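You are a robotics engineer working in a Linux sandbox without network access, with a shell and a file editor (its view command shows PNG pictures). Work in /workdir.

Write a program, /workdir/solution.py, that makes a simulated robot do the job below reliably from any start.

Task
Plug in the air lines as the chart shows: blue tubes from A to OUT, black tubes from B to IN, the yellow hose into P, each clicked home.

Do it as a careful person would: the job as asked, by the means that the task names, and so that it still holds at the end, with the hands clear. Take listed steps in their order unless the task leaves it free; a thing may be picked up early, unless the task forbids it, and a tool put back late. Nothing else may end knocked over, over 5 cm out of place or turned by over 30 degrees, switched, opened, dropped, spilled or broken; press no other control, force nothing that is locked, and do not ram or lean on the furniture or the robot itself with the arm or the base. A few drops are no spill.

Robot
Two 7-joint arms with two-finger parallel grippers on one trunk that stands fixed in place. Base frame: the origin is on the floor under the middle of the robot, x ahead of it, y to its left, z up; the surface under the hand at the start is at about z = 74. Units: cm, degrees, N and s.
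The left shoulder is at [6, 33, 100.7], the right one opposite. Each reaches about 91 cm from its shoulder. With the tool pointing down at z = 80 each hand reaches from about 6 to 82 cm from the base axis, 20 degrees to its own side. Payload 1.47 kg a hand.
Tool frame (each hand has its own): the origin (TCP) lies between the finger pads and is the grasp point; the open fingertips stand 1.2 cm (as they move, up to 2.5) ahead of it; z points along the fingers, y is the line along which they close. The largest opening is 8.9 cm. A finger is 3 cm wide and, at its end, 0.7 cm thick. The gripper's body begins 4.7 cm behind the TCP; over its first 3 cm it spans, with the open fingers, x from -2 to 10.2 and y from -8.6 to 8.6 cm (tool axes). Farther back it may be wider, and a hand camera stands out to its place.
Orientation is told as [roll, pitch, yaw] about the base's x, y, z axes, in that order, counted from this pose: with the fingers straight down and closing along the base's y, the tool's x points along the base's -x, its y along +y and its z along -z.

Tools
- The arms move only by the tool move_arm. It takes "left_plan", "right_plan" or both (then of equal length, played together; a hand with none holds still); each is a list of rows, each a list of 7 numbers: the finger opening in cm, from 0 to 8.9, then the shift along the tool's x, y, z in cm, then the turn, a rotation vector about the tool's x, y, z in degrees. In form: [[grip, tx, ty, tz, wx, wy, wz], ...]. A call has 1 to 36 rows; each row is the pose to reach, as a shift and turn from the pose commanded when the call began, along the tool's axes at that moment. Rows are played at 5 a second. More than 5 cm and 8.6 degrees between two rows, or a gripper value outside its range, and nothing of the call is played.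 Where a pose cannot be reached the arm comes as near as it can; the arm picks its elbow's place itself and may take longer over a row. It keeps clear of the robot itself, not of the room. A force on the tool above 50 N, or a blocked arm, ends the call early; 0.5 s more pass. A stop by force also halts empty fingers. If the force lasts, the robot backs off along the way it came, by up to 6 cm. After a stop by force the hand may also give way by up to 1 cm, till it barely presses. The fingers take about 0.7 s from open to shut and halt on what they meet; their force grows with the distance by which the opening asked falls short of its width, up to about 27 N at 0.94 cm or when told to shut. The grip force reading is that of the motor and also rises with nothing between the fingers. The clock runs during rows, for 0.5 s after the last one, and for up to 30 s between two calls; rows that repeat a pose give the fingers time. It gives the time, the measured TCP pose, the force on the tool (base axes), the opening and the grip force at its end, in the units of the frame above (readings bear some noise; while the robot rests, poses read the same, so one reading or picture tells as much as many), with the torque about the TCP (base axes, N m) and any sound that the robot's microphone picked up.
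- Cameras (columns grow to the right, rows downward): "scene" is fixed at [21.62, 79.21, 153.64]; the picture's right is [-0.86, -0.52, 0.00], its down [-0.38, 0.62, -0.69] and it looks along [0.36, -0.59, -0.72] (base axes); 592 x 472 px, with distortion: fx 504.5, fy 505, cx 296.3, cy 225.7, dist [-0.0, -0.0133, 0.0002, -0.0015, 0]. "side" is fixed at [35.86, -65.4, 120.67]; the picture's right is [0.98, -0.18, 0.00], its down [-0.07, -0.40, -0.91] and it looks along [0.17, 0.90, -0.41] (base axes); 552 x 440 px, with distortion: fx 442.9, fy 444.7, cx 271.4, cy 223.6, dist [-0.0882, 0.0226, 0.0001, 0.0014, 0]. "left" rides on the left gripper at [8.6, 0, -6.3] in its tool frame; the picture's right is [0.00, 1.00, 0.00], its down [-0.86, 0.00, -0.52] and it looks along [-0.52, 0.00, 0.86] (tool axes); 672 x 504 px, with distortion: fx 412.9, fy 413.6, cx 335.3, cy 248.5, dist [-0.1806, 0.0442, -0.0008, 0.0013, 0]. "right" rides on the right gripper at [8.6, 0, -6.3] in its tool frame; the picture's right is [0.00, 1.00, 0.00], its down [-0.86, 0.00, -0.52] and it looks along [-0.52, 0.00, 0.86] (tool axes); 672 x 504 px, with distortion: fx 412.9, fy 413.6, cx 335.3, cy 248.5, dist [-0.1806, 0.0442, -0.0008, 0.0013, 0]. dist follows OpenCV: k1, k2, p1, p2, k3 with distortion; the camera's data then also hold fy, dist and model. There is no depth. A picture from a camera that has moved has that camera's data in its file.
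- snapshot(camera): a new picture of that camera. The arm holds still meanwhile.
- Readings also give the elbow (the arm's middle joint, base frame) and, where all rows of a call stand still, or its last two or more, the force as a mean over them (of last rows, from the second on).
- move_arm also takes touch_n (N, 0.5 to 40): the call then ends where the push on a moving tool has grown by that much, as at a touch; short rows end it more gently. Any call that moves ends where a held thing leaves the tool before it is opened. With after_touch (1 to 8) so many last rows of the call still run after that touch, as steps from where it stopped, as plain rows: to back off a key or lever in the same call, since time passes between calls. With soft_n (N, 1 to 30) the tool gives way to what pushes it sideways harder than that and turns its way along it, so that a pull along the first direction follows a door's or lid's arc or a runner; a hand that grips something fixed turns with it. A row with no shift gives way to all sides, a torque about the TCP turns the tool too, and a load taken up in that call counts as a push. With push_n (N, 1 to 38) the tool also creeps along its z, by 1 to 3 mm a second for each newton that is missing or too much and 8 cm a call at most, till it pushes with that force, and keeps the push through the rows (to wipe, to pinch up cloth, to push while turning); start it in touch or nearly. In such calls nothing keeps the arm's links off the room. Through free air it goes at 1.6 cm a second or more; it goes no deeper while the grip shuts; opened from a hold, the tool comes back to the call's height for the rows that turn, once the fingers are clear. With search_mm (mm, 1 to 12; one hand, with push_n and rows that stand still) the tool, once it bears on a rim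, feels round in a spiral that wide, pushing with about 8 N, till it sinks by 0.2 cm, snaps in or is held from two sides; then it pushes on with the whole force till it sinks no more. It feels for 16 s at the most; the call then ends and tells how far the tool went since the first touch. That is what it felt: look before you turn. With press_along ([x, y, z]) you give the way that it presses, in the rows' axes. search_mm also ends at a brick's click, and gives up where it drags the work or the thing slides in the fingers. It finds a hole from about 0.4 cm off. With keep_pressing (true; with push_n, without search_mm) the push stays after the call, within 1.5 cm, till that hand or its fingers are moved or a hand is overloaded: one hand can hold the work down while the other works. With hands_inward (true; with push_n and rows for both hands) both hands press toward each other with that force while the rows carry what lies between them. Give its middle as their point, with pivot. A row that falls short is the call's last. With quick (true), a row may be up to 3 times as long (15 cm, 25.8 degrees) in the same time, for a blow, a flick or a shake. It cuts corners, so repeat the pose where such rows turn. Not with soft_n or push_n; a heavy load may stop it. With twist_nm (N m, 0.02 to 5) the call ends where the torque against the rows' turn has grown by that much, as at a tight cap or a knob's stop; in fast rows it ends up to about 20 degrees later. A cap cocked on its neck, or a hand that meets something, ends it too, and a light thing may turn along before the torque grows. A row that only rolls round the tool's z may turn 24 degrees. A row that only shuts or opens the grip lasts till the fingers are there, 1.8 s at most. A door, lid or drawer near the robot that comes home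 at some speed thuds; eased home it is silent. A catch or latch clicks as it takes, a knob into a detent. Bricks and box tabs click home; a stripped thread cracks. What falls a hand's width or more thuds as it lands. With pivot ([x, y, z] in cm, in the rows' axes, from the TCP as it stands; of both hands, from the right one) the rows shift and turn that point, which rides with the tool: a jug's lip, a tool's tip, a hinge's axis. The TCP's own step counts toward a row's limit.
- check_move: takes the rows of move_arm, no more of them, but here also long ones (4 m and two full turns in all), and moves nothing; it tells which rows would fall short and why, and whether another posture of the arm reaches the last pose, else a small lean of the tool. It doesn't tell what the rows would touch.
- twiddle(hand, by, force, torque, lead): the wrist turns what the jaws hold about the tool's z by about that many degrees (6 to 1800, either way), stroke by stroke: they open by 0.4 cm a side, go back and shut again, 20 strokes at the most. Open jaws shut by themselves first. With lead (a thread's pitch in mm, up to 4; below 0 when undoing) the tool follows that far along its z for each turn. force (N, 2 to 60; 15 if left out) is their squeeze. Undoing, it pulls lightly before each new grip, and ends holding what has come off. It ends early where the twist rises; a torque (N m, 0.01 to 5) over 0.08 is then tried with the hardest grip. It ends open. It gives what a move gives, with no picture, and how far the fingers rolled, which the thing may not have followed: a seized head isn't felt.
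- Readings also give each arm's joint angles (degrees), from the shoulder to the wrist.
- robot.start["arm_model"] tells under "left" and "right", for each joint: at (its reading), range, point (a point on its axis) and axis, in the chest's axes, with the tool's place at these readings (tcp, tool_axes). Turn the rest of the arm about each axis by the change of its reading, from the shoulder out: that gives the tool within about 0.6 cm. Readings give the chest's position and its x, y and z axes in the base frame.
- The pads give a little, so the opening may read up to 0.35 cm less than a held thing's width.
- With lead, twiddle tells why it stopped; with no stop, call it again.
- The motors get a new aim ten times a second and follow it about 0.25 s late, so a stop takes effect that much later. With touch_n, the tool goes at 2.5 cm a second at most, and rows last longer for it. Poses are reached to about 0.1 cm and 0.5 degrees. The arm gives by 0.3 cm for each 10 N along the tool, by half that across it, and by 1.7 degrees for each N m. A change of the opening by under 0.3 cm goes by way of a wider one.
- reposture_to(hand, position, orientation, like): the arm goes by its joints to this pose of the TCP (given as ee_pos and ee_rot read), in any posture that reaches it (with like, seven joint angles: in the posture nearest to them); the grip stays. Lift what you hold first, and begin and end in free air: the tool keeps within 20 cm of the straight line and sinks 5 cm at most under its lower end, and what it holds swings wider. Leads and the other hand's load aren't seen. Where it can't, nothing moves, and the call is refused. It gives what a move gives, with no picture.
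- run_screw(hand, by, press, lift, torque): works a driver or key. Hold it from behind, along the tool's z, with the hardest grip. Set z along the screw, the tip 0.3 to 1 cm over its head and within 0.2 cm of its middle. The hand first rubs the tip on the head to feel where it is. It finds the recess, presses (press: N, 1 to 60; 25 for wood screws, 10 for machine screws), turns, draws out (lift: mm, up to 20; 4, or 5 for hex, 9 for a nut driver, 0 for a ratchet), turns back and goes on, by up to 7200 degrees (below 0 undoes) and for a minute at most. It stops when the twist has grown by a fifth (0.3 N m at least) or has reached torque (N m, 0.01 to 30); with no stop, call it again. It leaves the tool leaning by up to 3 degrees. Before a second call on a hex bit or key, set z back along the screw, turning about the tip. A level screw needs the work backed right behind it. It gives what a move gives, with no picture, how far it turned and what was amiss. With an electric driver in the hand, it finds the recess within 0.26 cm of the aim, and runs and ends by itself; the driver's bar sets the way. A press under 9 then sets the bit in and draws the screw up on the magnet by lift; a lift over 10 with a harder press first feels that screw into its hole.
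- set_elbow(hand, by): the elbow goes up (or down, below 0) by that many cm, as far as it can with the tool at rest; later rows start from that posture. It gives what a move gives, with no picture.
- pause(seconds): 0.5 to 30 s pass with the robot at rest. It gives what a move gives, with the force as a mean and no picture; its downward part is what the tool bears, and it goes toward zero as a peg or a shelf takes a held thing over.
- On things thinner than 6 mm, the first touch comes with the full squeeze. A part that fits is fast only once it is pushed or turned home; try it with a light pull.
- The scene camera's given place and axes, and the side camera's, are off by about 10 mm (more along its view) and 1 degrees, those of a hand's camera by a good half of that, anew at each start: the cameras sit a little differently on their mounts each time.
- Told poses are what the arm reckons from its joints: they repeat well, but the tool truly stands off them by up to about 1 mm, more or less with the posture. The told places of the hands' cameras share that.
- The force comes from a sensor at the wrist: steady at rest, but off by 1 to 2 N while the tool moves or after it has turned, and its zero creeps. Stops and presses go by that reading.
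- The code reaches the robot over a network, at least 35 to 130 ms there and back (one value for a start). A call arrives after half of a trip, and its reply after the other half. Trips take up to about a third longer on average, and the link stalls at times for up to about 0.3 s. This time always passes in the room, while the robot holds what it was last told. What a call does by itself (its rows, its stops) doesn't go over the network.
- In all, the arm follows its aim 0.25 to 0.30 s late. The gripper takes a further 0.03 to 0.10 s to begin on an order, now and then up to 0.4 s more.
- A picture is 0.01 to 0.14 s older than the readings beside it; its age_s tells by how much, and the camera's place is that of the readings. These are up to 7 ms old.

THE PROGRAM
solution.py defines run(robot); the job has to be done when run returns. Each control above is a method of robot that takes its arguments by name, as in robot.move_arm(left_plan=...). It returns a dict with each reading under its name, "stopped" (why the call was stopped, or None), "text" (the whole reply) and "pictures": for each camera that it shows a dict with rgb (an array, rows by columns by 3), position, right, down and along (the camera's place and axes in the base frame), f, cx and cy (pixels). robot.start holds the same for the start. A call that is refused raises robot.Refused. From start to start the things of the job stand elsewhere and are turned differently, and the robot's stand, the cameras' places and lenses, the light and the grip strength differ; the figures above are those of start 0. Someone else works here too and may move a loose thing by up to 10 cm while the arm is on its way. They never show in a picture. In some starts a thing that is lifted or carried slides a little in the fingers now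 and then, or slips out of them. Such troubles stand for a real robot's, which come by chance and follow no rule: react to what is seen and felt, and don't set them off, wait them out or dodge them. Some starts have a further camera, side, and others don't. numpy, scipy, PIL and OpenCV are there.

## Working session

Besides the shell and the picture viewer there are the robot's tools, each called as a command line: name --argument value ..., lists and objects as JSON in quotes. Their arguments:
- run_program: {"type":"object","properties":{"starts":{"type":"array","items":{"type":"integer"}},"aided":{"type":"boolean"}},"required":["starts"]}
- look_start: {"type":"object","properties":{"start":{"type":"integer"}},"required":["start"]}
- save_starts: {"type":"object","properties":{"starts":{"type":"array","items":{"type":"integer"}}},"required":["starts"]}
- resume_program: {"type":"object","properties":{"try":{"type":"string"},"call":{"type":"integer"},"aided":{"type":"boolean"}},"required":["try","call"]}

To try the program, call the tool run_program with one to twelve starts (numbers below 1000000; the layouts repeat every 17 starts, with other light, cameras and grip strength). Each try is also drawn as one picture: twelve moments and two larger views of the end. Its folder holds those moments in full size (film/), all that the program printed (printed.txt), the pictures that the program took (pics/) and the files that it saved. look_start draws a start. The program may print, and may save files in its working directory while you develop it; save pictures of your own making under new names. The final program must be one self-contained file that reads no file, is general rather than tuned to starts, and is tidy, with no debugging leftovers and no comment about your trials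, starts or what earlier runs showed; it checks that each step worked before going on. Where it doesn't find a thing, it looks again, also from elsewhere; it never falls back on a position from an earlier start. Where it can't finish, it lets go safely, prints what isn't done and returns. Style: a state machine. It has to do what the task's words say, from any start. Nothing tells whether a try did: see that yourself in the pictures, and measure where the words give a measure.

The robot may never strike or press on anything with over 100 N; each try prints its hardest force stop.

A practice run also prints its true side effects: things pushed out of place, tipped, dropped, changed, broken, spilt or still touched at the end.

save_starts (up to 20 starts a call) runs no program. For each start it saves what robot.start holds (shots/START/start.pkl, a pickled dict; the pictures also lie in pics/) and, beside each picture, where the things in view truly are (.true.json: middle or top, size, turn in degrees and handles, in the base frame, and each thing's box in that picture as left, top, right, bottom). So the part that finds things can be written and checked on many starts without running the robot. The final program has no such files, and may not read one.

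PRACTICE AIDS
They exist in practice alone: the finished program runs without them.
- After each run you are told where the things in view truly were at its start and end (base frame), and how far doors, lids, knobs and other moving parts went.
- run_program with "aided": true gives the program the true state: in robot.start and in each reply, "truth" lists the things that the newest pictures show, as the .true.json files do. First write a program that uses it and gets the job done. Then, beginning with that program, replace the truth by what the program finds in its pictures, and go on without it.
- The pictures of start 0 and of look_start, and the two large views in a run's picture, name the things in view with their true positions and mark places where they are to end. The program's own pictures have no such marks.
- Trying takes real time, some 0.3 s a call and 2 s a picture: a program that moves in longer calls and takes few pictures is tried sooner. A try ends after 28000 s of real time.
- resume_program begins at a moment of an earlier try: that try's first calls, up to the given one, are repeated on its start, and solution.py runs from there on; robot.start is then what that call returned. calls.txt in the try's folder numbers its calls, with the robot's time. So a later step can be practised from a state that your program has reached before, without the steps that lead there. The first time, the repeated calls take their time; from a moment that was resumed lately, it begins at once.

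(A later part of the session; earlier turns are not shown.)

View /workdir/view/a.png

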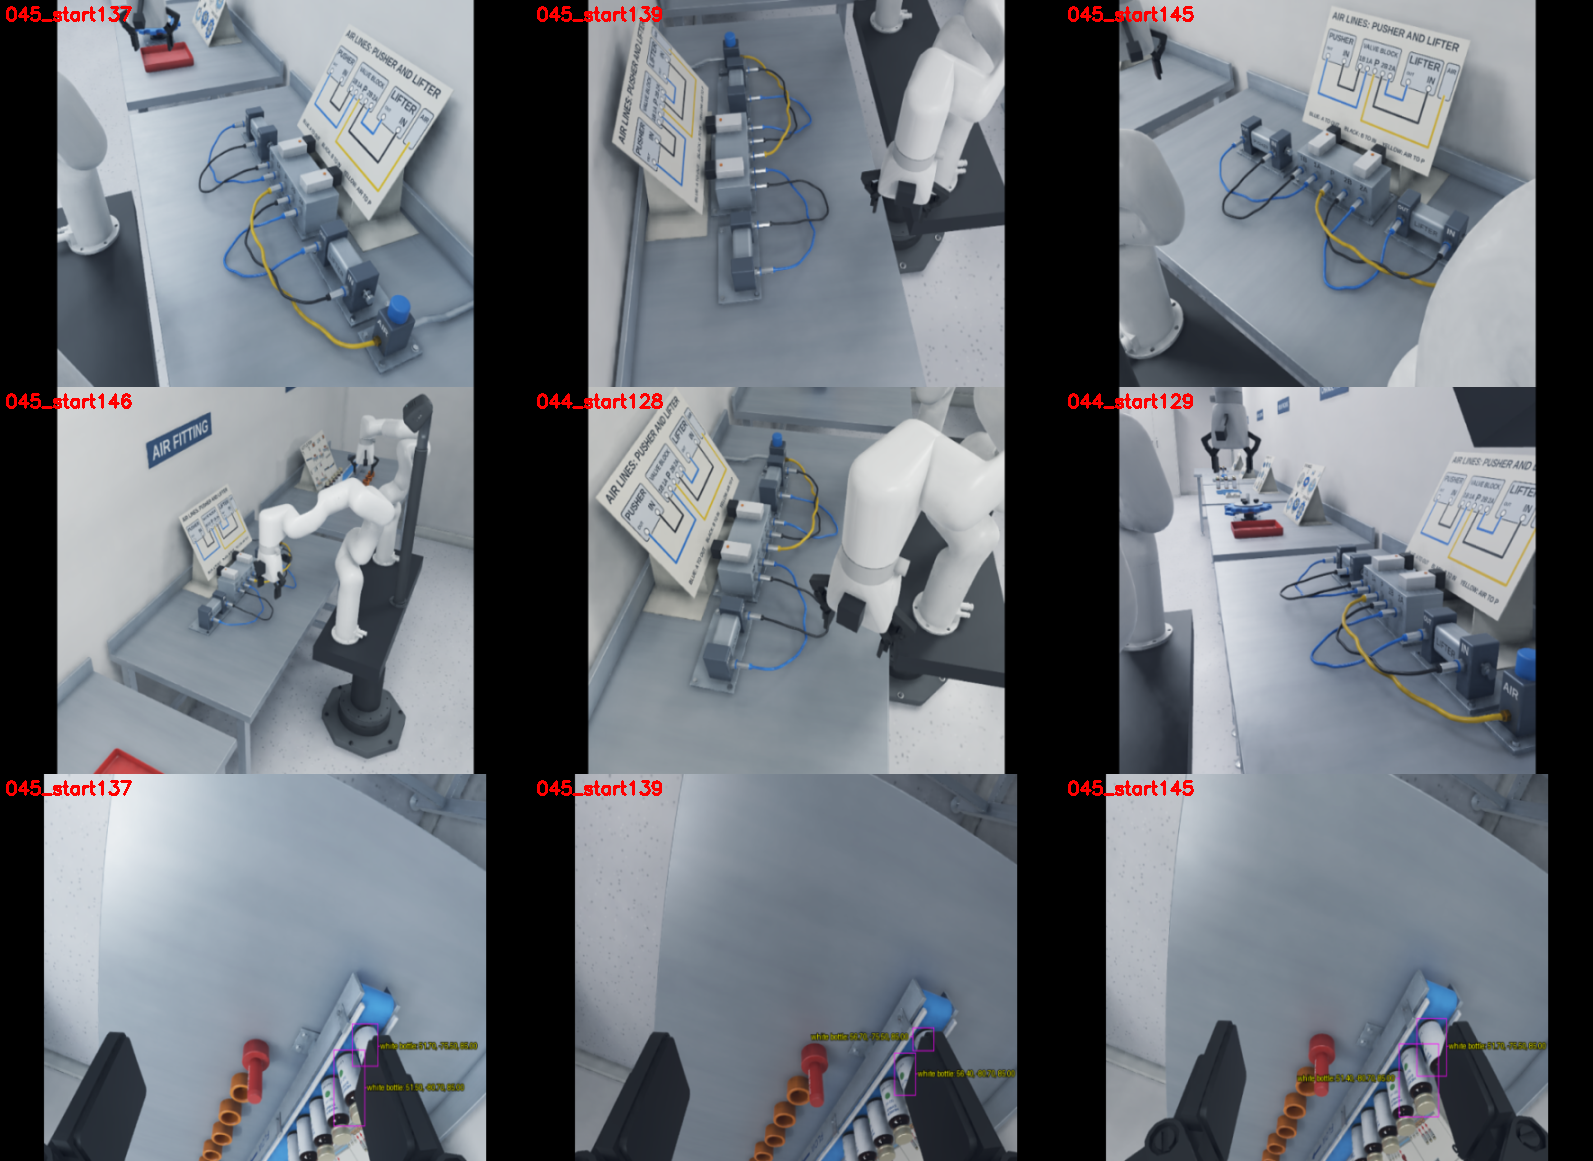

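run_program --starts '[148,149,150,151,152,153,154,155,156,157,158,159]'

```text
start 148: the program ran to its end; ended at 620 s after 308 calls; force stops 0; side effects: none; picture: runs/046_start148/film.png
truly, at the start (base frame, cm): blue air tube middle [29.0, 13.2, 74.4]; blue air plug middle [33.2, -8.7, 74.7], turned -169.0 degrees; blue air plug middle [24.8, 35.2, 74.7], turned 11.0 degrees; black air tube middle [39.3, 29.3, 74.4]; black air plug middle [37.5, 7.0, 74.7], turned 176.0 degrees; black air plug middle [40.7, 51.6, 74.7], turned -4.0 degrees; blue air tube middle [47.9, 19.6, 74.4]; blue air plug middle [42.1, -1.9, 74.7], turned 167.0 degrees; blue air plug middle [52.3, 41.4, 74.7], turned -9.0 degrees; black air tube middle [46.5, 28.1, 74.5]; black air plug middle [49.9, 6.2, 74.8], turned -166.0 degrees; black air plug middle [45.9, 50.5, 74.7], turned -3.0 degrees; yellow air hose middle [41.7, -21.6, 74.8]; yellow air plug middle [52.2, -14.2, 74.8], turned -97.0 degrees; air line chart middle [77.5, 13.5, 91.6], turned -88.0 degrees
truly, at the end (base frame, cm): blue air tube middle [42.7, 0.8, 76.8]; blue air plug middle [53.8, -6.0, 79.8], turned -90.0 degrees; blue air plug middle [53.8, 5.2, 79.8], turned -91.0 degrees; black air tube middle [42.2, 31.0, 77.7]; black air plug middle [53.9, 36.0, 79.8], turned -90.0 degrees; black air plug middle [53.9, 24.8, 79.8], turned -90.0 degrees; blue air tube middle [44.6, 33.8, 78.1]; blue air plug middle [53.8, 20.0, 79.8], turned -91.0 degrees; blue air plug middle [53.9, 48.0, 79.8], turned -89.0 degrees; black air tube middle [45.1, -3.3, 78.6]; black air plug middle [53.8, -18.0, 79.8], turned -91.0 degrees; black air plug middle [53.8, 10.0, 79.8], turned -91.0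 degrees; yellow air hose middle [46.9, -7.0, 77.8]; yellow air plug middle [53.8, 14.9, 79.8], turned -86.0 degrees; white bottle middle [51.7, -85.5, 85.0], turned -61.0 degrees; white bottle middle [51.4, -90.7, 85.0], turned -90.0 degrees
All air lines are plugged in.

start 149: the program ran to its end; ended at 562 s after 272 calls; force stops 0; side effects: none; picture: runs/046_start149/film.png
truly, at the start (base frame, cm): blue air tube middle [43.4, 21.8, 74.4]; blue air plug middle [38.9, -0.1, 74.7], turned 168.0 degrees; blue air plug middle [48.0, 43.6, 74.7], turned -12.0 degrees; black air tube middle [44.2, 2.8, 74.4]; black air plug middle [40.3, -19.3, 74.7], turned 170.0 degrees; black air plug middle [47.8, 24.8, 74.7], turned -10.0 degrees; blue air tube middle [53.4, 17.0, 74.4]; blue air plug middle [53.3, -5.3, 74.7], turned -180.0 degrees; blue air plug middle [53.1, 39.4, 74.7], turned 0.0 degrees; black air tube middle [61.2, 23.7, 74.4]; black air plug middle [59.1, 1.4, 74.7], turned 174.0 degrees; black air plug middle [63.4, 45.9, 74.7], turned -6.0 degrees; yellow air hose middle [50.6, -32.6, 74.8]; yellow air plug middle [59.6, -22.8, 74.8], turned -83.0 degrees
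truly, at the end (base frame, cm): blue air tube middle [52.6, -9.5, 76.9]; blue air plug middle [63.8, -16.0, 79.8], turned -90.0 degrees; blue air plug middle [63.8, -4.8, 79.8], turned -90.0 degrees; black air tube middle [55.0, -13.1, 78.3]; black air plug middle [63.8, -28.0, 79.8], turned -91.0 degrees; black air plug middle [63.8, 0.0, 79.8], turned -89.0 degrees; blue air tube middle [54.2, 23.8, 77.9]; blue air plug middle [63.9, 38.0, 79.8], turned -90.0 degrees; blue air plug middle [63.8, 10.0, 79.7], turned -92.0 degrees; black air tube middle [52.3, 19.6, 77.8]; black air plug middle [63.9, 26.0, 79.8], turned -90.0 degrees; black air plug middle [63.8, 14.8, 79.8], turned -90.0 degrees; yellow air hose middle [56.9, -16.9, 77.8]; yellow air plug middle [63.8, 4.9, 79.8], turned -86.0 degrees
All air lines are plugged in.

start 150: the program ran to its end; ended at 624 s after 308 calls; force stops 0; side effects: none; picture: runs/046_start150/film.png
truly, at the start (base frame, cm): blue air tube middle [34.3, 23.5, 74.4]; blue air plug middle [34.9, 1.2, 74.7], turned -179.0 degrees; blue air plug middle [33.8, 45.9, 74.7], turned 1.0 degrees; black air tube middle [52.2, 23.5, 74.4]; black air plug middle [55.3, 1.4, 74.7], turned -174.0 degrees; black air plug middle [47.8, 45.4, 74.7], turned 12.0 degrees; blue air tube middle [42.6, 17.1, 74.4]; blue air plug middle [46.7, -4.9, 74.7], turned -169.0 degrees; blue air plug middle [38.1, 39.0, 74.7], turned 11.0 degrees; black air tube middle [58.0, 8.4, 74.4]; black air plug middle [59.1, -13.9, 74.7], turned -177.0 degrees; black air plug middle [56.7, 30.7, 74.7], turned 3.0 degrees; yellow air hose middle [46.4, -26.8, 74.8]; yellow air plug middle [56.4, -19.3, 74.8], turned -97.0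 degrees
truly, at the end (base frame, cm): blue air tube middle [47.6, -4.3, 76.9]; blue air plug middle [58.8, -11.0, 79.8], turned -90.0 degrees; blue air plug middle [58.8, 0.2, 79.8], turned -90.0 degrees; black air tube middle [50.0, -8.0, 78.3]; black air plug middle [58.8, -23.0, 79.8], turned -91.0 degrees; black air plug middle [58.8, 5.0, 79.8], turned -90.0 degrees; blue air tube middle [49.2, 28.8, 78.0]; blue air plug middle [58.9, 43.0, 79.8], turned -90.0 degrees; blue air plug middle [58.8, 15.0, 79.8], turned -91.0 degrees; black air tube middle [47.2, 24.6, 77.8]; black air plug middle [58.9, 31.0, 79.8], turned -91.0 degrees; black air plug middle [58.8, 19.8, 79.8], turned -90.0 degrees; yellow air hose middle [51.9, -12.0, 77.8]; yellow air plug middle [58.8, 9.9, 79.8], turned -86.0 degrees; white bottle middle [56.7, -90.5, 85.0], turned -61.0 degrees
pick: the yellow plug does not show where it was seen
All air lines are plugged in.

start 151: the program ran to its end; ended at 698 s after 331 calls; force stops 0; side effects: none; picture: runs/046_start151/film.png
truly, at the start (base frame, cm): blue air tube middle [42.3, 33.4, 74.4]; blue air plug middle [40.1, 11.1, 74.7], turned 176.0 degrees; blue air plug middle [44.9, 55.7, 74.7], turned -6.0 degrees; black air tube middle [47.4, 14.5, 74.4]; black air plug middle [47.8, -7.7, 74.7], turned 175.0 degrees; black air plug middle [43.7, 36.4, 74.7], turned 11.0 degrees; blue air tube middle [55.2, 29.9, 74.4]; blue air plug middle [54.7, 7.6, 74.7], turned 179.0 degrees; blue air plug middle [55.2, 52.3, 74.7], turned -1.0 degrees; black air tube middle [45.7, 16.9, 74.6]; black air plug middle [42.4, -5.1, 74.7], turned 175.0 degrees; black air plug middle [50.5, 38.7, 74.7],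 turned -15.0 degrees; yellow air hose middle [46.7, -22.8, 74.8]; yellow air plug middle [57.2, -15.6, 74.8], turned -92.0 degrees
truly, at the end (base frame, cm): blue air tube middle [47.6, 0.6, 76.9]; blue air plug middle [58.8, -6.0, 79.8], turned -90.0 degrees; blue air plug middle [58.8, 5.2, 79.8], turned -91.0 degrees; black air tube middle [47.4, 29.8, 78.4]; black air plug middle [58.9, 36.0, 79.8], turned 90.0 degrees; black air plug middle [58.9, 24.8, 79.8], turned 90.0 degrees; blue air tube middle [49.1, 33.8, 78.3]; blue air plug middle [58.9, 47.9, 79.8], turned -89.0 degrees; blue air plug middle [58.8, 20.0, 79.8], turned -91.0 degrees; black air tube middle [49.8, -3.3, 78.2]; black air plug middle [58.8, -18.0, 79.8], turned -91.0 degrees; black air plug middle [58.8, 10.0, 79.8], turned -89.0 degrees; yellow air hose middle [51.8, -7.0, 77.7]; yellow air plug middle [58.8, 14.8, 79.8], turned -86.0 degrees; white bottle middle [56.7, -85.5, 85.0], turned -61.0 degrees; white bottle middle [56.4, -90.7, 85.0], turned -90.0 degrees
All air lines are plugged in.

start 152: the program ran to its end; ended at 587 s after 284 calls; force stops 0; side effects: none; picture: runs/046_start152/film.png
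truly, at the start (base frame, cm): blue air tube middle [37.7, 14.8, 74.4]; blue air plug middle [38.0, -7.5, 74.7], turned -179.0 degrees; blue air plug middle [37.4, 37.2, 74.7], turned 1.0 degrees; black air tube middle [42.4, 14.3, 74.4]; black air plug middle [39.8, -7.9, 74.7], turned 172.0 degrees; black air plug middle [43.4, 36.6, 74.7], turned -1.0 degrees; blue air tube middle [45.6, 12.1, 74.4]; blue air plug middle [43.4, -10.0, 74.7], turned 175.0 degrees; blue air plug middle [47.1, 34.4, 74.7], turned -5.0 degrees; black air tube middle [55.6, 22.1, 74.4]; black air plug middle [59.1, 0.0, 74.7], turned -171.0 degrees; black air plug middle [52.1, 44.2, 74.7], turned 9.0 degrees; yellow air hose middle [45.0, -25.0, 74.8]; yellow air plug middle [52.7, -13.0, 74.8], turned -87.0 degrees
truly, at the end (base frame, cm): blue air tube middle [49.4, 29.5, 78.1]; blue air plug middle [58.9, 43.0, 79.8], turned -90.0 degrees; blue air plug middle [58.8, 15.0, 79.8], turned -91.0 degrees; black air tube middle [47.2, 26.0, 77.8]; black air plug middle [58.9, 31.0, 79.8], turned -90.0 degrees; black air plug middle [58.8, 19.8, 79.8], turned -89.0 degrees; blue air tube middle [47.7, -5.9, 76.8]; blue air plug middle [58.8, -11.1, 79.8], turned -90.0 degrees; blue air plug middle [58.8, 0.2, 79.8], turned -90.0 degrees; black air tube middle [49.9, -8.2, 78.1]; black air plug middle [58.8, -23.0, 79.8], turned -91.0 degrees; black air plug middle [58.8, 5.0, 79.8], turned -90.0 degrees; yellow air hose middle [51.9, -12.0, 77.6]; yellow air plug middle [58.8, 9.9, 79.8], turned -86.0 degrees; white bottle middle [56.7, -90.5, 85.0], turned -61.0 degrees
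All air lines are plugged in.

start 153: the program ran to its end; ended at 576 s after 271 calls; force stops 0; side effects: none; picture: runs/046_start153/film.png
truly, at the start (base frame, cm): blue air tube middle [38.3, 25.3, 74.4]; blue air plug middle [42.6, 3.3, 74.7], turned -169.0 degrees; blue air plug middle [34.1, 47.2, 74.7], turned 11.0 degrees; black air tube middle [57.2, 34.5, 74.4]; black air plug middle [61.0, 12.5, 74.7], turned -174.0 degrees; black air plug middle [51.8, 56.1, 74.7], turned 14.0 degrees; blue air tube middle [46.9, 12.9, 74.4]; blue air plug middle [43.3, -9.1, 74.7], turned 171.0 degrees; blue air plug middle [50.1, 35.0, 74.7], turned -9.0 degrees; black air tube middle [57.6, 27.7, 74.6]; black air plug middle [54.4, 5.5, 74.7], turned 169.0 degrees; black air plug middle [59.4, 49.9, 74.7], turned -3.0 degrees; yellow air hose middle [50.8, -20.2, 74.8]; yellow air plug middle [59.6, -9.3, 74.8], turned -90.0 degrees
truly, at the end (base frame, cm): blue air tube middle [54.4, 34.6, 78.1]; blue air plug middle [63.9, 48.0, 79.8], turned -90.0 degrees; blue air plug middle [63.9, 20.0, 79.8], turned -91.0 degrees; black air tube middle [52.2, 31.0, 77.9]; black air plug middle [63.9, 36.0, 79.8], turned -90.0 degrees; black air plug middle [63.8, 24.8, 79.8], turned -90.0 degrees; blue air tube middle [52.7, -0.9, 76.8]; blue air plug middle [63.8, -6.1, 79.8], turned -89.0 degrees; blue air plug middle [63.8, 5.2, 79.8], turned -91.0 degrees; black air tube middle [54.9, -3.3, 78.1]; black air plug middle [63.8, -18.0, 79.8], turned -91.0 degrees; black air plug middle [63.8, 10.0, 79.8], turned -90.0 degrees; yellow air hose middle [56.8, -7.1, 77.6]; yellow air plug middle [63.6, 14.8, 79.8], turned -86.0 degrees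; white bottle middle [61.7, -85.5, 85.0], turned -61.0 degrees
All air lines are plugged in.

start 154: the program ran to its end; ended at 563 s after 277 calls; force stops 0; side effects: air black tube0a is still touched; picture: runs/046_start154/film.png
truly, at the start (base frame, cm): blue air tube middle [30.3, 30.1, 74.4]; blue air plug middle [32.8, 7.9, 74.7], turned -174.0 degrees; blue air plug middle [27.8, 52.3, 74.7], turned 6.0 degrees; black air tube middle [46.2, 39.7, 74.7]; black air plug middle [43.6, 17.7, 74.7], turned 168.0 degrees; black air plug middle [47.2, 61.8, 74.7], turned -5.0 degrees; blue air tube middle [46.8, 36.4, 74.7]; blue air plug middle [53.7, 15.5, 74.7], turned -156.0 degrees; blue air plug middle [40.5, 57.8, 74.7], turned 21.0 degrees; black air tube middle [50.4, 31.9, 74.4]; black air plug middle [50.1, 9.6, 74.7], turned -179.0 degrees; black air plug middle [50.2, 54.2, 74.7], turned 2.0 degrees; yellow air hose middle [41.5, -10.6, 74.8]; yellow air plug middle [51.5, -1.8, 74.8], turned -97.0 degrees
truly, at the end (base frame, cm): blue air tube middle [42.4, 10.5, 77.4]; blue air plug middle [53.8, 4.0, 79.8], turned -90.0 degrees; blue air plug middle [53.8, 15.2, 79.8], turned -90.0 degrees; black air tube middle [33.7, 26.7, 74.4]; black air plug middle [16.7, 40.7, 74.6], turned -141.0 degrees; black air plug middle [53.9, 18.7, 74.9], turned 76.0 degrees; blue air tube middle [44.1, 43.7, 78.2]; blue air plug middle [53.9, 57.9, 79.8], turned -88.0 degrees; blue air plug middle [53.9, 30.0, 79.8], turned -90.0 degrees; black air tube middle [44.2, 5.5, 78.7]; black air plug middle [53.8, -8.0, 79.8], turned -91.0 degrees; black air plug middle [53.9, 20.0, 79.8], turned -90.0 degrees; yellow air hose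 middle [35.7, -18.0, 74.8]; yellow air plug middle [29.1, -2.2, 74.8], turned -28.0 degrees; white bottle middle [51.7, -75.5, 85.0], turned -61.0 degrees; white bottle middle [51.4, -80.7, 85.0], turned -90.0 degrees
No black plug can be taken for port 1B.
Not plugged in: pusher IN, 1B, P.

start 155: the program ran to its end; ended at 577 s after 280 calls; force stops 0; side effects: none; picture: runs/046_start155/film.png
truly, at the start (base frame, cm): blue air tube middle [32.1, 8.9, 74.4]; blue air plug middle [34.7, -13.2, 74.7], turned -173.0 degrees; blue air plug middle [29.5, 31.1, 74.7], turned 7.0 degrees; black air tube middle [54.4, 28.7, 74.4]; black air plug middle [56.7, 6.5, 74.7], turned -174.0 degrees; black air plug middle [51.7, 50.9, 74.7], turned 6.0 degrees; blue air tube middle [46.6, 11.6, 74.4]; blue air plug middle [44.9, -10.6, 74.7], turned 176.0 degrees; blue air plug middle [47.9, 34.0, 74.7], turned -4.0 degrees; black air tube middle [51.7, 20.5, 74.4]; black air plug middle [53.8, -1.8, 74.7], turned -175.0 degrees; black air plug middle [49.5, 42.7, 74.7], turned 5.0 degrees; yellow air hose middle [46.2, -25.8, 74.8]; yellow air plug middle [55.7, -15.5, 74.8], turned -88.0 degrees
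truly, at the end (base frame, cm): blue air tube middle [47.6, -4.3, 76.9]; blue air plug middle [58.8, -11.0, 79.8], turned -90.0 degrees; blue air plug middle [58.8, 0.2, 79.8], turned -91.0 degrees; black air tube middle [47.2, 26.0, 77.6]; black air plug middle [58.9, 31.0, 79.8], turned -90.0 degrees; black air plug middle [58.8, 19.8, 79.8], turned -89.0 degrees; blue air tube middle [49.6, 28.8, 78.1]; blue air plug middle [58.8, 15.0, 79.8], turned -91.0 degrees; blue air plug middle [58.9, 43.0, 79.8], turned -90.0 degrees; black air tube middle [49.9, -8.4, 78.2]; black air plug middle [58.8, -23.0, 79.8], turned -90.0 degrees; black air plug middle [58.8, 5.0, 79.8], turned -89.0 degrees; yellow air hose middle [51.9, -12.0, 77.7]; yellow air plug middle [58.8, 9.9, 79.8], turned -86.0 degrees; white bottle middle [56.7, -90.5, 85.0], turned -61.0 degrees
All air lines are plugged in.

start 156: the program ran to its end; ended at 557 s after 265 calls; force stops 0; side effects: none; picture: runs/046_start156/film.png
truly, at the start (base frame, cm): blue air tube middle [32.4, 32.5, 74.4]; blue air plug middle [35.3, 10.3, 74.7], turned -173.0 degrees; blue air plug middle [29.6, 54.7, 74.7], turned 7.0 degrees; black air tube middle [45.7, 44.4, 74.4]; black air plug middle [42.7, 22.3, 74.7], turned 173.0 degrees; black air plug middle [48.4, 66.6, 74.7], turned -7.0 degrees; blue air tube middle [47.5, 24.7, 74.4]; blue air plug middle [44.9, 2.6, 74.7], turned 173.0 degrees; blue air plug middle [49.7, 47.0, 74.7], turned -6.0 degrees; black air tube middle [56.7, 39.3, 74.4]; black air plug middle [58.4, 17.1, 74.7], turned -176.0 degrees; black air plug middle [55.0, 61.6, 74.7], turned 4.0 degrees; yellow air hose middle [44.8, -12.1, 74.8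]; yellow air plug middle [51.6, 0.9, 74.8], turned -95.0 degrees
truly, at the end (base frame, cm): blue air tube middle [49.3, 44.5, 78.3]; blue air plug middle [58.9, 57.9, 79.8], turned -89.0 degrees; blue air plug middle [58.8, 30.0, 79.8], turned -91.0 degrees; black air tube middle [49.9, 6.7, 77.4]; black air plug middle [58.8, -8.0, 79.8], turned -91.0 degrees; black air plug middle [58.8, 19.9, 79.8], turned -89.0 degrees; blue air tube middle [47.6, 9.5, 77.0]; blue air plug middle [58.8, 3.9, 79.8], turned -89.0 degrees; blue air plug middle [58.8, 15.2, 79.8], turned -91.0 degrees; black air tube middle [47.3, 39.6, 78.0]; black air plug middle [58.9, 46.0, 79.8], turned -90.0 degrees; black air plug middle [58.8, 34.8, 79.8], turned -90.0 degrees; yellow air hose middle [51.9, 2.5, 77.5]; yellow air plug middle [58.8, 24.9, 79.8], turned -87.0 degrees; white bottle middle [56.7, -75.5, 85.0], turned -61.0 degrees; white bottle middle [56.4, -80.7, 85.0], turned -90.0 degrees
All air lines are plugged in.

start 157: the program ran to its end; ended at 661 s after 326 calls; force stops 0; side effects: none; picture: runs/046_start157/film.png
truly, at the start (base frame, cm): blue air tube middle [43.0, 31.3, 74.6]; blue air plug middle [45.4, 9.1, 74.7], turned -174.0 degrees; blue air plug middle [41.9, 53.5, 74.7], turned -1.0 degrees; black air tube middle [42.2, 18.9, 74.4]; black air plug middle [39.4, -3.3, 74.7], turned 176.0 degrees; black air plug middle [47.7, 40.4, 74.7], turned -22.0 degrees; blue air tube middle [55.9, 30.1, 74.6]; blue air plug middle [50.9, 8.4, 74.7], turned 171.0 degrees; blue air plug middle [61.8, 51.6, 74.7], turned -17.0 degrees; black air tube middle [53.7, 17.7, 74.4]; black air plug middle [49.5, -3.3, 74.7],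 turned 152.0 degrees; black air plug middle [46.1, 36.8, 75.5], turned 39.0 degrees; yellow air hose middle [50.6, -23.3, 74.8]; yellow air plug middle [59.4, -14.9, 74.8], turned -90.0 degrees
truly, at the end (base frame, cm): blue air tube middle [52.5, 0.6, 76.9]; blue air plug middle [63.8, -6.0, 79.8], turned -90.0 degrees; blue air plug middle [63.8, 5.2, 79.7], turned -91.0 degrees; black air tube middle [55.0, -3.0, 78.3]; black air plug middle [63.8, -18.0, 79.8], turned -91.0 degrees; black air plug middle [63.8, 10.0, 79.8], turned -89.0 degrees; blue air tube middle [54.2, 33.8, 77.9]; blue air plug middle [63.8, 48.0, 79.8], turned -89.0 degrees; blue air plug middle [63.8, 20.0, 79.8], turned -91.0 degrees; black air tube middle [52.2, 29.6, 77.8]; black air plug middle [63.8, 36.0, 79.8], turned -90.0 degrees; black air plug middle [63.8, 24.8, 79.7], turned -91.0 degrees; yellow air hose middle [56.9, -6.9, 77.8]; yellow air plug middle [63.8, 14.9, 79.8], turned -86.0 degrees; white bottle middle [61.7, -85.5, 85.0], turned -61.0 degrees
All air lines are plugged in.

start 158: the program ran to its end; ended at 591 s after 287 calls; force stops 0; side effects: none; picture: runs/046_start158/film.png
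truly, at the start (base frame, cm): blue air tube middle [36.9, 10.4, 74.4]; blue air plug middle [37.9, -11.9, 74.7], turned -178.0 degrees; blue air plug middle [36.0, 32.8, 74.7], turned 2.0 degrees; black air tube middle [39.9, 23.6, 74.4]; black air plug middle [41.7, 1.3, 74.7], turned -175.0 degrees; black air plug middle [37.7, 45.9, 74.7], turned 5.0 degrees; blue air tube middle [56.5, 17.1, 74.4]; blue air plug middle [56.1, -5.2, 74.7], turned 180.0 degrees; blue air plug middle [56.4, 39.5, 74.7], turned 0.0 degrees; black air tube middle [52.0, 20.8, 74.4]; black air plug middle [52.3, -1.5, 74.7], turned -179.0 degrees; black air plug middle [51.7, 43.2, 74.7], turned 1.0 degrees; yellow air hose middle [46.7, -27.9, 74.8]; yellow air plug middle [57.1, -19.3, 74.8], turned -84.0 degrees
truly, at the end (base frame, cm): blue air tube middle [47.6, -4.3, 76.8]; blue air plug middle [58.8, -11.0, 79.8], turned -90.0 degrees; blue air plug middle [58.8, 0.2, 79.7], turned -91.0 degrees; black air tube middle [47.2, 26.0, 77.6]; black air plug middle [58.9, 31.0, 79.8], turned -90.0 degrees; black air plug middle [58.8, 19.8, 79.8], turned -90.0 degrees; blue air tube middle [49.2, 28.8, 77.9]; blue air plug middle [58.9, 43.0, 79.8], turned -90.0 degrees; blue air plug middle [58.8, 15.0, 79.8], turned -91.0 degrees; black air tube middle [49.8, -8.4, 78.1]; black air plug middle [58.8, -23.0, 79.8], turned -91.0 degrees; black air plug middle [58.8, 5.0, 79.8], turned -90.0 degrees; yellow air hose middle [51.8, -12.1, 77.6]; yellow air plug middle [58.8, 9.8, 79.8], turned -86.0 degrees; white bottle middle [56.7, -90.5, 85.0], turned -61.0 degrees
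All air lines are plugged in.

start 159: the program ran to its end; ended at 694 s after 323 calls; force stops 0; side effects: none; picture: runs/046_start159/film.png
truly, at the start (base frame, cm): blue air tube middle [43.6, 25.7, 74.4]; blue air plug middle [39.3, 3.7, 74.7], turned 171.0 degrees; blue air plug middle [48.9, 47.4, 74.7], turned -13.0 degrees; black air tube middle [43.9, 11.7, 74.4]; black air plug middle [39.9, -10.3, 74.7], turned 171.0 degrees; black air plug middle [46.8, 33.9, 74.7], turned -4.0 degrees; blue air tube middle [59.4, 15.5, 74.4]; blue air plug middle [64.0, -6.1, 74.7], turned -175.0 degrees; blue air plug middle [49.7, 35.3, 74.7], turned 33.0 degrees; black air tube middle [56.8, 18.2, 74.6]; black air plug middle [57.0, -4.1, 74.7], turned -175.0 degrees; black air plug middle [57.8, 40.5, 74.7], turned -3.0 degrees; yellow air hose middle [51.9, -24.2, 74.8]; yellow air plug middle [62.3, -13.8, 74.8], turned -91.0 degrees
truly, at the end (base frame, cm): blue air tube middle [52.6, -4.2, 77.0]; blue air plug middle [63.8, -11.0, 79.8], turned -90.0 degrees; blue air plug middle [63.8, 0.2, 79.8], turned -91.0 degrees; black air tube middle [55.1, -7.9, 78.3]; black air plug middle [63.8, -23.0, 79.8], turned -91.0 degrees; black air plug middle [63.8, 5.0, 79.8], turned -88.0 degrees; blue air tube middle [54.5, 28.7, 78.1]; blue air plug middle [63.8, 15.0, 79.8], turned -91.0 degrees; blue air plug middle [63.9, 42.9, 79.8], turned -89.0 degrees; black air tube middle [52.3, 24.5, 77.9]; black air plug middle [63.8, 31.0, 79.8], turned -90.0 degrees; black air plug middle [63.8, 19.8, 79.8], turned -89.0 degrees; yellow air hose middle [56.9, -12.0, 77.7]; yellow air plug middle [63.8, 9.9, 79.8], turned -86.0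 degrees
All air lines are plugged in.
```

```bash
cd /workdir; python3 near.py '046*'; python3 ins.py '046*' | grep -v CLICK
```

```text
046_start148 shifts 4 Fmax 9
046_start149 shifts 2 Fmax 10
     #74 left ('blue', [-16.8, 38.7], 78, 0.71) 1.05 0.0 0.0 PART room 0.7 strain 0.0 -> 2A depth 0.27
     #121 left ('blue', [-12.0, 34.3], 90, 0.7) 1.05 0.0 0.0 PART room 0.7 strain 0.0 -> 1A depth -0.03
046_start150 shifts 3 Fmax 11
     #32 !! Setback('the yellow plug does not show where it was seen')
     #94 left ('black', [-3.5, 20.1], 92, 0.69) 1.05 0 -16  room 1.1 strain 0.0 -> ('black', [-6.5, 42.0], 90, 0.69) depth 0.64
046_start151 shifts 5 Fmax 9
     #75 left ('black', [-16.3, 21.4], 100, 0.81) 1.05 0 0  room 0.02 strain 0.0 -> ('black', [-23.4, 37.4], 90, 0.81) depth 0.51
     #294 left ('black', [-16.8, 38.7], 64, 0.42) 1.05 0.0 0.0  room 0.85 strain 0.0 -> pusher IN depth -0.07
046_start152 shifts 3 Fmax 10
046_start153 shifts 2 Fmax 12
046_start154 shifts 3 Fmax 9
     #232 look again
     #246 look again
     #261 look again
046_start155 shifts 2 Fmax 11
     #60 left ('black', [-10.5, 32.5], 94, 0.69) 1.05 0 0.0 PART room 0.7 strain 0.0 -> ('black', [-14.8, 42.0], 90, 0.69) depth 0.25
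     #124 left ('blue', [-15.3, -21.1], -93, 0.35) 1.05 0.0 0.0 PART room 0.7 strain 0.0 -> 1A depth -0.02
046_start156 shifts 2 Fmax 9
046_start157 shifts 5 Fmax 10
046_start158 shifts 3 Fmax 11
     #74 left ('blue', [-23.9, 22.7], 92, 0.78) 1.05 0.0 0.0 PART room 0.7 strain 0.0 -> 2A depth -0.07
046_start159 shifts 5 Fmax 9
     #71 left ('black', [-18.2, 23.8], 86, 0.75) 1.05 0 0  room 0.31 strain 0.0 -> ('black', [-12.3, 49.4], 90, 0.75) depth 0.47
     #90 left ('blue', [-16.2, 37.3], 82, 0.67) 1.05 0.0 0.0 PART room 0.7 strain 0.0 -> 2A depth -0.03
```

```bash
cd /workdir; python3 sh.py 046_start154 | cut -c1-420; echo; echo; python3 sh.py 046_start150 20 62 | cut -c1-420; echo; python3 sh.py 046_start153 255 271 -m | cut -c1-260
```

```text
== FIND_BENCH  # 0 == CALIBRATE  # 5 bench [55.02 24.97 74.07] -0.01 [array([-0.38, -0.05, -0.75,  0.14, -0.22,  0.42]), array([ 0.37,  0.46, -0.14, -0.95, -0.24, -0.35])]
== SURVEY  # 25 seen [('blue', [-1.3, -9.5], -64, 0.84), ('black', [-4.7, 29.1], 93, 0.83), ('black', [-4.8, -15.4], -90, 0.82), ('blue', [-22.2, -17.1], -84, 0.82), ('black', [-11.2, -7.4], -102, 0.82), ('blue', [-14.4, 32.7], 111, 0.7), ('blue', [-27.2, 27.3], 96, 0.69), ('black', [-7.7, 36.7], 82, 0.69), ('yellow', [-3.4, -27.0], -6, 0.65)]
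== CHOOSE  # 32 grip left ('yellow', [-3.4, -27.0], -6, 0.65) 1.05 0 0  room 0.79 strain 0.0 -> ('yellow', [-25.9, -27.4], 55, 0.65) depth 0.0
== PICK  # 32 grip left ('yellow', [-3.4, -27.0], -6, 0.65) 1.05 0 0  room 0.79 strain 0.0 -> ('yellow', [-25.9, -27.4], 55, 0.65) depth -0.19
== PUT_DOWN  # 38 == SURVEY  # 42 seen [('black', [-4.7, 29.1], 93, 0.85), ('blue', [-1.3, -9.5], -66, 0.84), ('blue', [-22.2, -17.2], -84, 0.81), ('black', [-5.0, -15.3], -88, 0.81), ('black', [-11.4, -7.3], -99, 0.79), ('yellow', [-25.8, -27.2], 62, 0.72), ('black', [-7.6, 36.8], 81, 0.71), ('blue', [-27.2, 27.2], 96, 0.71), ('blue', [-14.4, 32.7], 111, 0.69)]
== CHOOSE  # 49 grip left ('black', [-7.6, 36.8], 81, 0.71) 1.05 0 0  room 1.01 strain 0.0 -> ('black', [-8.0, 42.0], 90, 0.71) depth -0.19
== PICK  # 49 grip left ('black', [-7.6, 36.8], 81, 0.71) 1.05 0 0  room 1.01 strain 0.0 -> ('black', [-8.0, 42.0], 90, 0.71) depth -0.06
== PUT_DOWN  # 55 == SURVEY  # 59 seen [('black', [-4.7, 29.4], 92, 0.84), ('blue', [-22.1, -17.1], -84, 0.8), ('blue', [-3.1, -5.3], -84, 0.8), ('black', [-4.9, -15.3], -90, 0.76), ('yellow', [-25.8, -27.2], 62, 0.73), ('black', [-7.7, 41.9], 90, 0.73), ('blue', [-14.3, 37.4], 117, 0.72), ('blue', [-27.2, 27.3], 96, 0.69), ('black', [-8.7, -2.2], -94, 0.67)]
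== CHOOSE  # 67 grip left ('black', [-4.7, 29.4], 92, 0.84) 1.05 0 -8  room 1.14 strain 0.0 -> ('black', [-2.0, 42.0], 90, 0.84) depth -0.06
== PICK  # 67 grip left ('black', [-4.7, 29.4], 92, 0.84) 1.05 0 -8  room 1.14 strain 0.0 -> ('black', [-2.0, 42.0], 90, 0.84) depth 0.16
== PUT_DOWN  # 73 == SURVEY  # 77 seen [('blue', [-3.1, -5.3], -84, 0.8), ('blue', [-22.2, -17.1], -84, 0.8), ('yellow', [-25.8, -27.2], 62, 0.73), ('black', [-5.9, -2.8], -100, 0.72), ('blue', [-27.2, 27.2], 96, 0.71), ('black', [-1.7, 41.7], 90, 0.7), ('blue', [-14.4, 37.5], 117, 0.67), ('black', [-7.9, 41.9], 88, 0.66), ('black', [-8.6, -2.5], -96, 0.62)]
== CHOOSE  # 85 grip left ('blue', [-27.2, 27.2], 96, 0.71) 1.05 0.0 0.0  room 1.15 strain 0.0 -> 2A depth 0.16
== PICK  # 85 grip left ('blue', [-27.2, 27.2], 96, 0.71) 1.05 0.0 0.0  room 1.15 strain 0.0 -> 2A depth -0.04
== LAY_OUT  # 91 landing [-18.8 -41.5]
== INSERT  # 96 == SURVEY  # 103 seen [('blue', [-20.4, -41.2], -82, 0.86)]
== CHOOSE  # 108 grip right ('blue', [-20.4, -41.2], -82, 0.86) 1.05 0.0 0.0  room 1.15 strain 0.0 -> lifter OUT depth -0.04
== PICK  # 108 grip right ('blue', [-20.4, -41.2], -82, 0.86) 1.05 0.0 0.0  room 1.15 strain 0.0 -> lifter OUT depth -0.05
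== CARRY  # 114 == INSERT  # 116 == SURVEY  # 123 seen [('blue', [-3.0, -5.2], -82, 0.75), ('black', [-7.9, 41.9], 88, 0.72), ('yellow', [-25.8, -27.2], 63, 0.72), ('black', [-1.8, 41.6], 90, 0.72), ('blue', [-14.3, 37.4], 117, 0.71), ('black', [-8.5, -2.5], -96, 0.66), ('black', [-5.7, -2.7], -98, 0.61)]
== CHOOSE  # 133 grip left ('blue', [-14.3, 37.4], 117, 0.71) 1.05 0.0 0.0  room 1.06 strain 0.0 -> 1A depth -0.05
== PICK  # 133 grip left ('blue', [-14.3, 37.4], 117, 0.71) 1.05 0.0 0.0  room 1.06 strain 0.0 -> 1A depth -0.03
== LAY_OUT  # 139 landing [-24.1  33.7]
== INSERT  # 144 == SURVEY  # 151 seen [('blue', [-26.6, 32.3], 90, 0.76), ('black', [-6.5, -2.2], -93, 0.76), ('black', [-1.4, -6.2], -14, 0.73), ('black', [-1.7, 41.7], 90, 0.72), ('yellow', [-25.8, -27.1], 62, 0.68)]
== CHOOSE  # 162 grip left ('blue', [-26.6, 32.3], 90, 0.76) 1.05 0.0 0.0  room 1.1 strain 0.0 -> pusher OUT depth -0.03
== PICK  # 162 grip left ('blue', [-26.6, 32.3], 90, 0.76) 1.05 0.0 0.0  room 1.1 strain 0.0 -> pusher OUT depth -0.06
== CARRY  # 168 == INSERT  # 170 == SURVEY  # 177 seen [('black', [-6.6, -2.5], -93, 0.82), ('black', [-1.4, -6.2], -12, 0.75), ('black', [-1.8, 41.7], 90, 0.7), ('yellow', [-25.8, -27.3], 62, 0.69)]
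== CHOOSE  # 185 grip left ('black', [-1.8, 41.7], 90, 0.7) 1.05 0.0 0.0  room 0.95 strain 0.0 -> 2B depth -0.06
== PICK  # 185 grip left ('black', [-1.8, 41.7], 90, 0.7) 1.05 0.0 0.0  room 0.95 strain 0.0 -> 2B depth -0.06
== LAY_OUT  # 191 landing [-18.8 -36.7]
== INSERT  # 196 == SURVEY  # 203 seen [('yellow', [-25.9, -27.3], 62, 0.9), ('black', [-19.9, -34.8], -72, 0.78)]
== CHOOSE  # 207 grip right ('black', [-19.9, -34.8], -72, 0.78) 1.05 0.0 0.0  room 1.03 strain 0.0 -> lifter IN depth -0.06
== PICK  # 207 grip right ('black', [-19.9, -34.8], -72, 0.78) 1.05 0.0 0.0  room 1.03 strain 0.0 -> lifter IN depth -0.02
== CARRY  # 213 == INSERT  # 215 == SURVEY  # 222 seen [('yellow', [-25.7, -27.2], 63, 0.72), ('black', [-1.1, -6.0], -4, 0.46)]
== CHOOSE  # 232 == SURVEY  # 232 seen [('yellow', [-25.7, -27.3], 62, 0.7), ('black', [-1.1, -6.0], -4, 0.52)]
== CHOOSE  # 246 == SURVEY  # 246 seen [('yellow', [-25.7, -27.2], 62, 0.74), ('black', [-1.2, -5.7], 0, 0.48)]
== CHOOSE  # 261 == SURVEY  # 261 seen [('yellow', [-25.7, -27.1], 62, 0.83), ('black', [-1.2, -6.3], -8, 0.3)]
== CHOOSE  # 275 == FINISH  # 275 


bench [60.    9.92 74.05] -0.08 [array([ 0.14,  0.26,  0.3 , -0.15,  0.22,  0.12]), array([ 0.09,  0.69, -0.6 , -0.27,  0.1 ,  0.19])]
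== SURVEY  # 21 seen [('black', [-4.9, -8.9], -81, 0.84), ('blue', [-13.4, -15.2], -80, 0.84), ('blue', [-26.2, 35.2], 92, 0.71), ('black', [-1.0, -24.1], -82, 0.7), ('blue', [-25.2, -9.2], -90, 0.7), ('blue', [-21.9, 28.4], 99, 0.69), ('black', [-11.9, 35.0], 102, 0.67), ('black', [-3.5, 20.1], 90, 0.67), ('yellow', [-3.7, -30.0], -6, 0.58)]
== CHOOSE  # 28 grip right ('yellow', [-3.7, -30.0], -6, 0.58) 1.05 0 0  room 0.73 strain 0.0 -> ('yellow', [-25.9, -27.4], 55, 0.58) depth 0.0
== PICK  # 28 !! Setback('the yellow plug does not show where it was seen')
== RECOVER  # 32 == SURVEY  # 35 seen [('blue', [-13.4, -15.2], -80, 0.84), ('black', [-4.9, -8.8], -86, 0.82), ('black', [-1.2, -24.2], -87, 0.78), ('blue', [-22.0, 28.5], 100, 0.72), ('blue', [-24.7, -8.6], -88, 0.71), ('blue', [-26.2, 35.2], 92, 0.68), ('black', [-12.0, 35.1], 102, 0.66), ('black', [-3.1, 20.9], 94, 0.65), ('yellow', [-3.7, -29.6], -6, 0.61), ('black', [-35.6, 9.7], 92, 0.36)]
== CHOOSE  # 51 grip right ('yellow', [-3.7, -29.6], -6, 0.61) -2.4 0 0.0  room 1.04 strain 0.0 -> ('yellow', [-27.4, -27.4], 55, 0.61) depth 0.0
== PICK  # 51 grip right ('yellow', [-3.7, -29.6], -6, 0.61) -2.4 0 0.0  room 1.04 strain 0.0 -> ('yellow', [-27.4, -27.4], 55, 0.61) depth -0.23
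== PUT_DOWN  # 59 

  #255 t=542.2 l n=3 [36.15, -12.58, 76.57] [-0.2, -0.1, 68.8] F [0.07, -0.23, 0.75] w 1.66 27.9 q [26, 36, 33, 109, -29, 43, -35]
grip left ('yellow', [-28.6, -26.8], 69, 0.73) 1.05 0.0 0.0  room 1.14 strain 0.0 -> P depth -0.11
== CARRY  # 255
  #256 t=547.5 l n=23 [59.5, 15.09, 85.61] [0.0, 0.5, 0.6] F [0.9, -3.2, -1.7] w 1.66 27.9 q [-18, 32, 43, 102, -26, 57, -144]
== INSERT  # 257
  #258 t=548.8 l n=3 [60.59, 15.01, 81.55] [-0.1, -0.2, -0.2] F [0.5, -2.9, -1.1] w 1.69 27.6 q [-16, 37, 40, 101, -30, 53, -143]
  #259 t=550.0 l n=3 [61.02, 15.02, 81.41] [0.0, -0.2, -0.1] F [0.42, -2.81, -1.13] w 1.69 28.5 q [-16, 38, 40, 100, -30, 53, -143]
  #260 t=553.9 l n=3 [63.16, 14.87, 81.56] [1.2, 3.2, 1.0] F [-7.08, -1.26, 1.0] w 1.69 28.0 q [-12, 44, 38, 89, -29, 62, -144] it sank and bears again, or is held from two sides{'the left tool went since the first touch': [0.96, 
  #261 t=555.0 l n=3 [63.15, 14.87, 81.55] [1.1, 3.0, 1.1] F [4.94, -2.34, -2.17] w 1.69 28.0 q [-12, 44, 38, 89, -29, 61, -144]
  #262 t=556.2 l n=3 [62.93, 14.87, 81.57] [1.0, 2.8, 1.2] F [10.44, -3.79, -4.23] w 1.69 27.7 q [-12, 43, 38, 90, -29, 60, -144]
  #263 t=557.2 l n=2 [62.94, 14.86, 81.59] [1.2, 3.1, 1.2] F [0.2, -1.1, 0.1] w 1.69 28.2 q [-12, 43, 38, 90, -29, 61, -144]
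  #264 t=558.6 l n=3 [62.95, 14.85, 81.46] [1.2, 3.1, 0.7] F [0.37, -0.64, -0.23] w 2.92 0.0 q [-12, 44, 38, 90, -29, 61, -144]
  #265 t=560.6 l n=6 [58.52, 14.67, 92.52] [1.2, 3.1, 0.7] F [0.4, -0.6, -0.3] w 2.92 0.0 q [-18, 28, 45, 95, -20, 69, -147]
== SURVEY  # 265
== INSPECT  # 265
  #266 t=563.0 l n=8 [53.05, 30.27, 93.53] [0.1, -31.8, 7.9] F [0.2, -0.2, -0.6] w 8.89 0.2 q [-30, -15, 36, 149, 4, 12, -168]
  #268 t=566.4 l n=13 [29.87, 61.96, 104.7] [-0.1, 0.1, 70.3] F [0.3, 0.0, 0.1] w 8.89 0.0 q [-38, -21, -10, 124, -4, 76, -157]
  #269 t=571.6 r n=19 [53.06, -0.26, 93.51] [0.0, -31.9, -8.1] F [1.0, 0.4, -1.5] w 8.86 0.1 q [12, 12, 30, 117, -48, 41, -97]
== FINISH  # 270
  #271 t=576.1 r n=19 [30.14, -62.15, 104.76] [0.2, -0.1, -69.7] F [0.1, 0.4, 0.2] w 8.86 0.1 q [-17, -23, -28, 123, -10, 77, -151]
```

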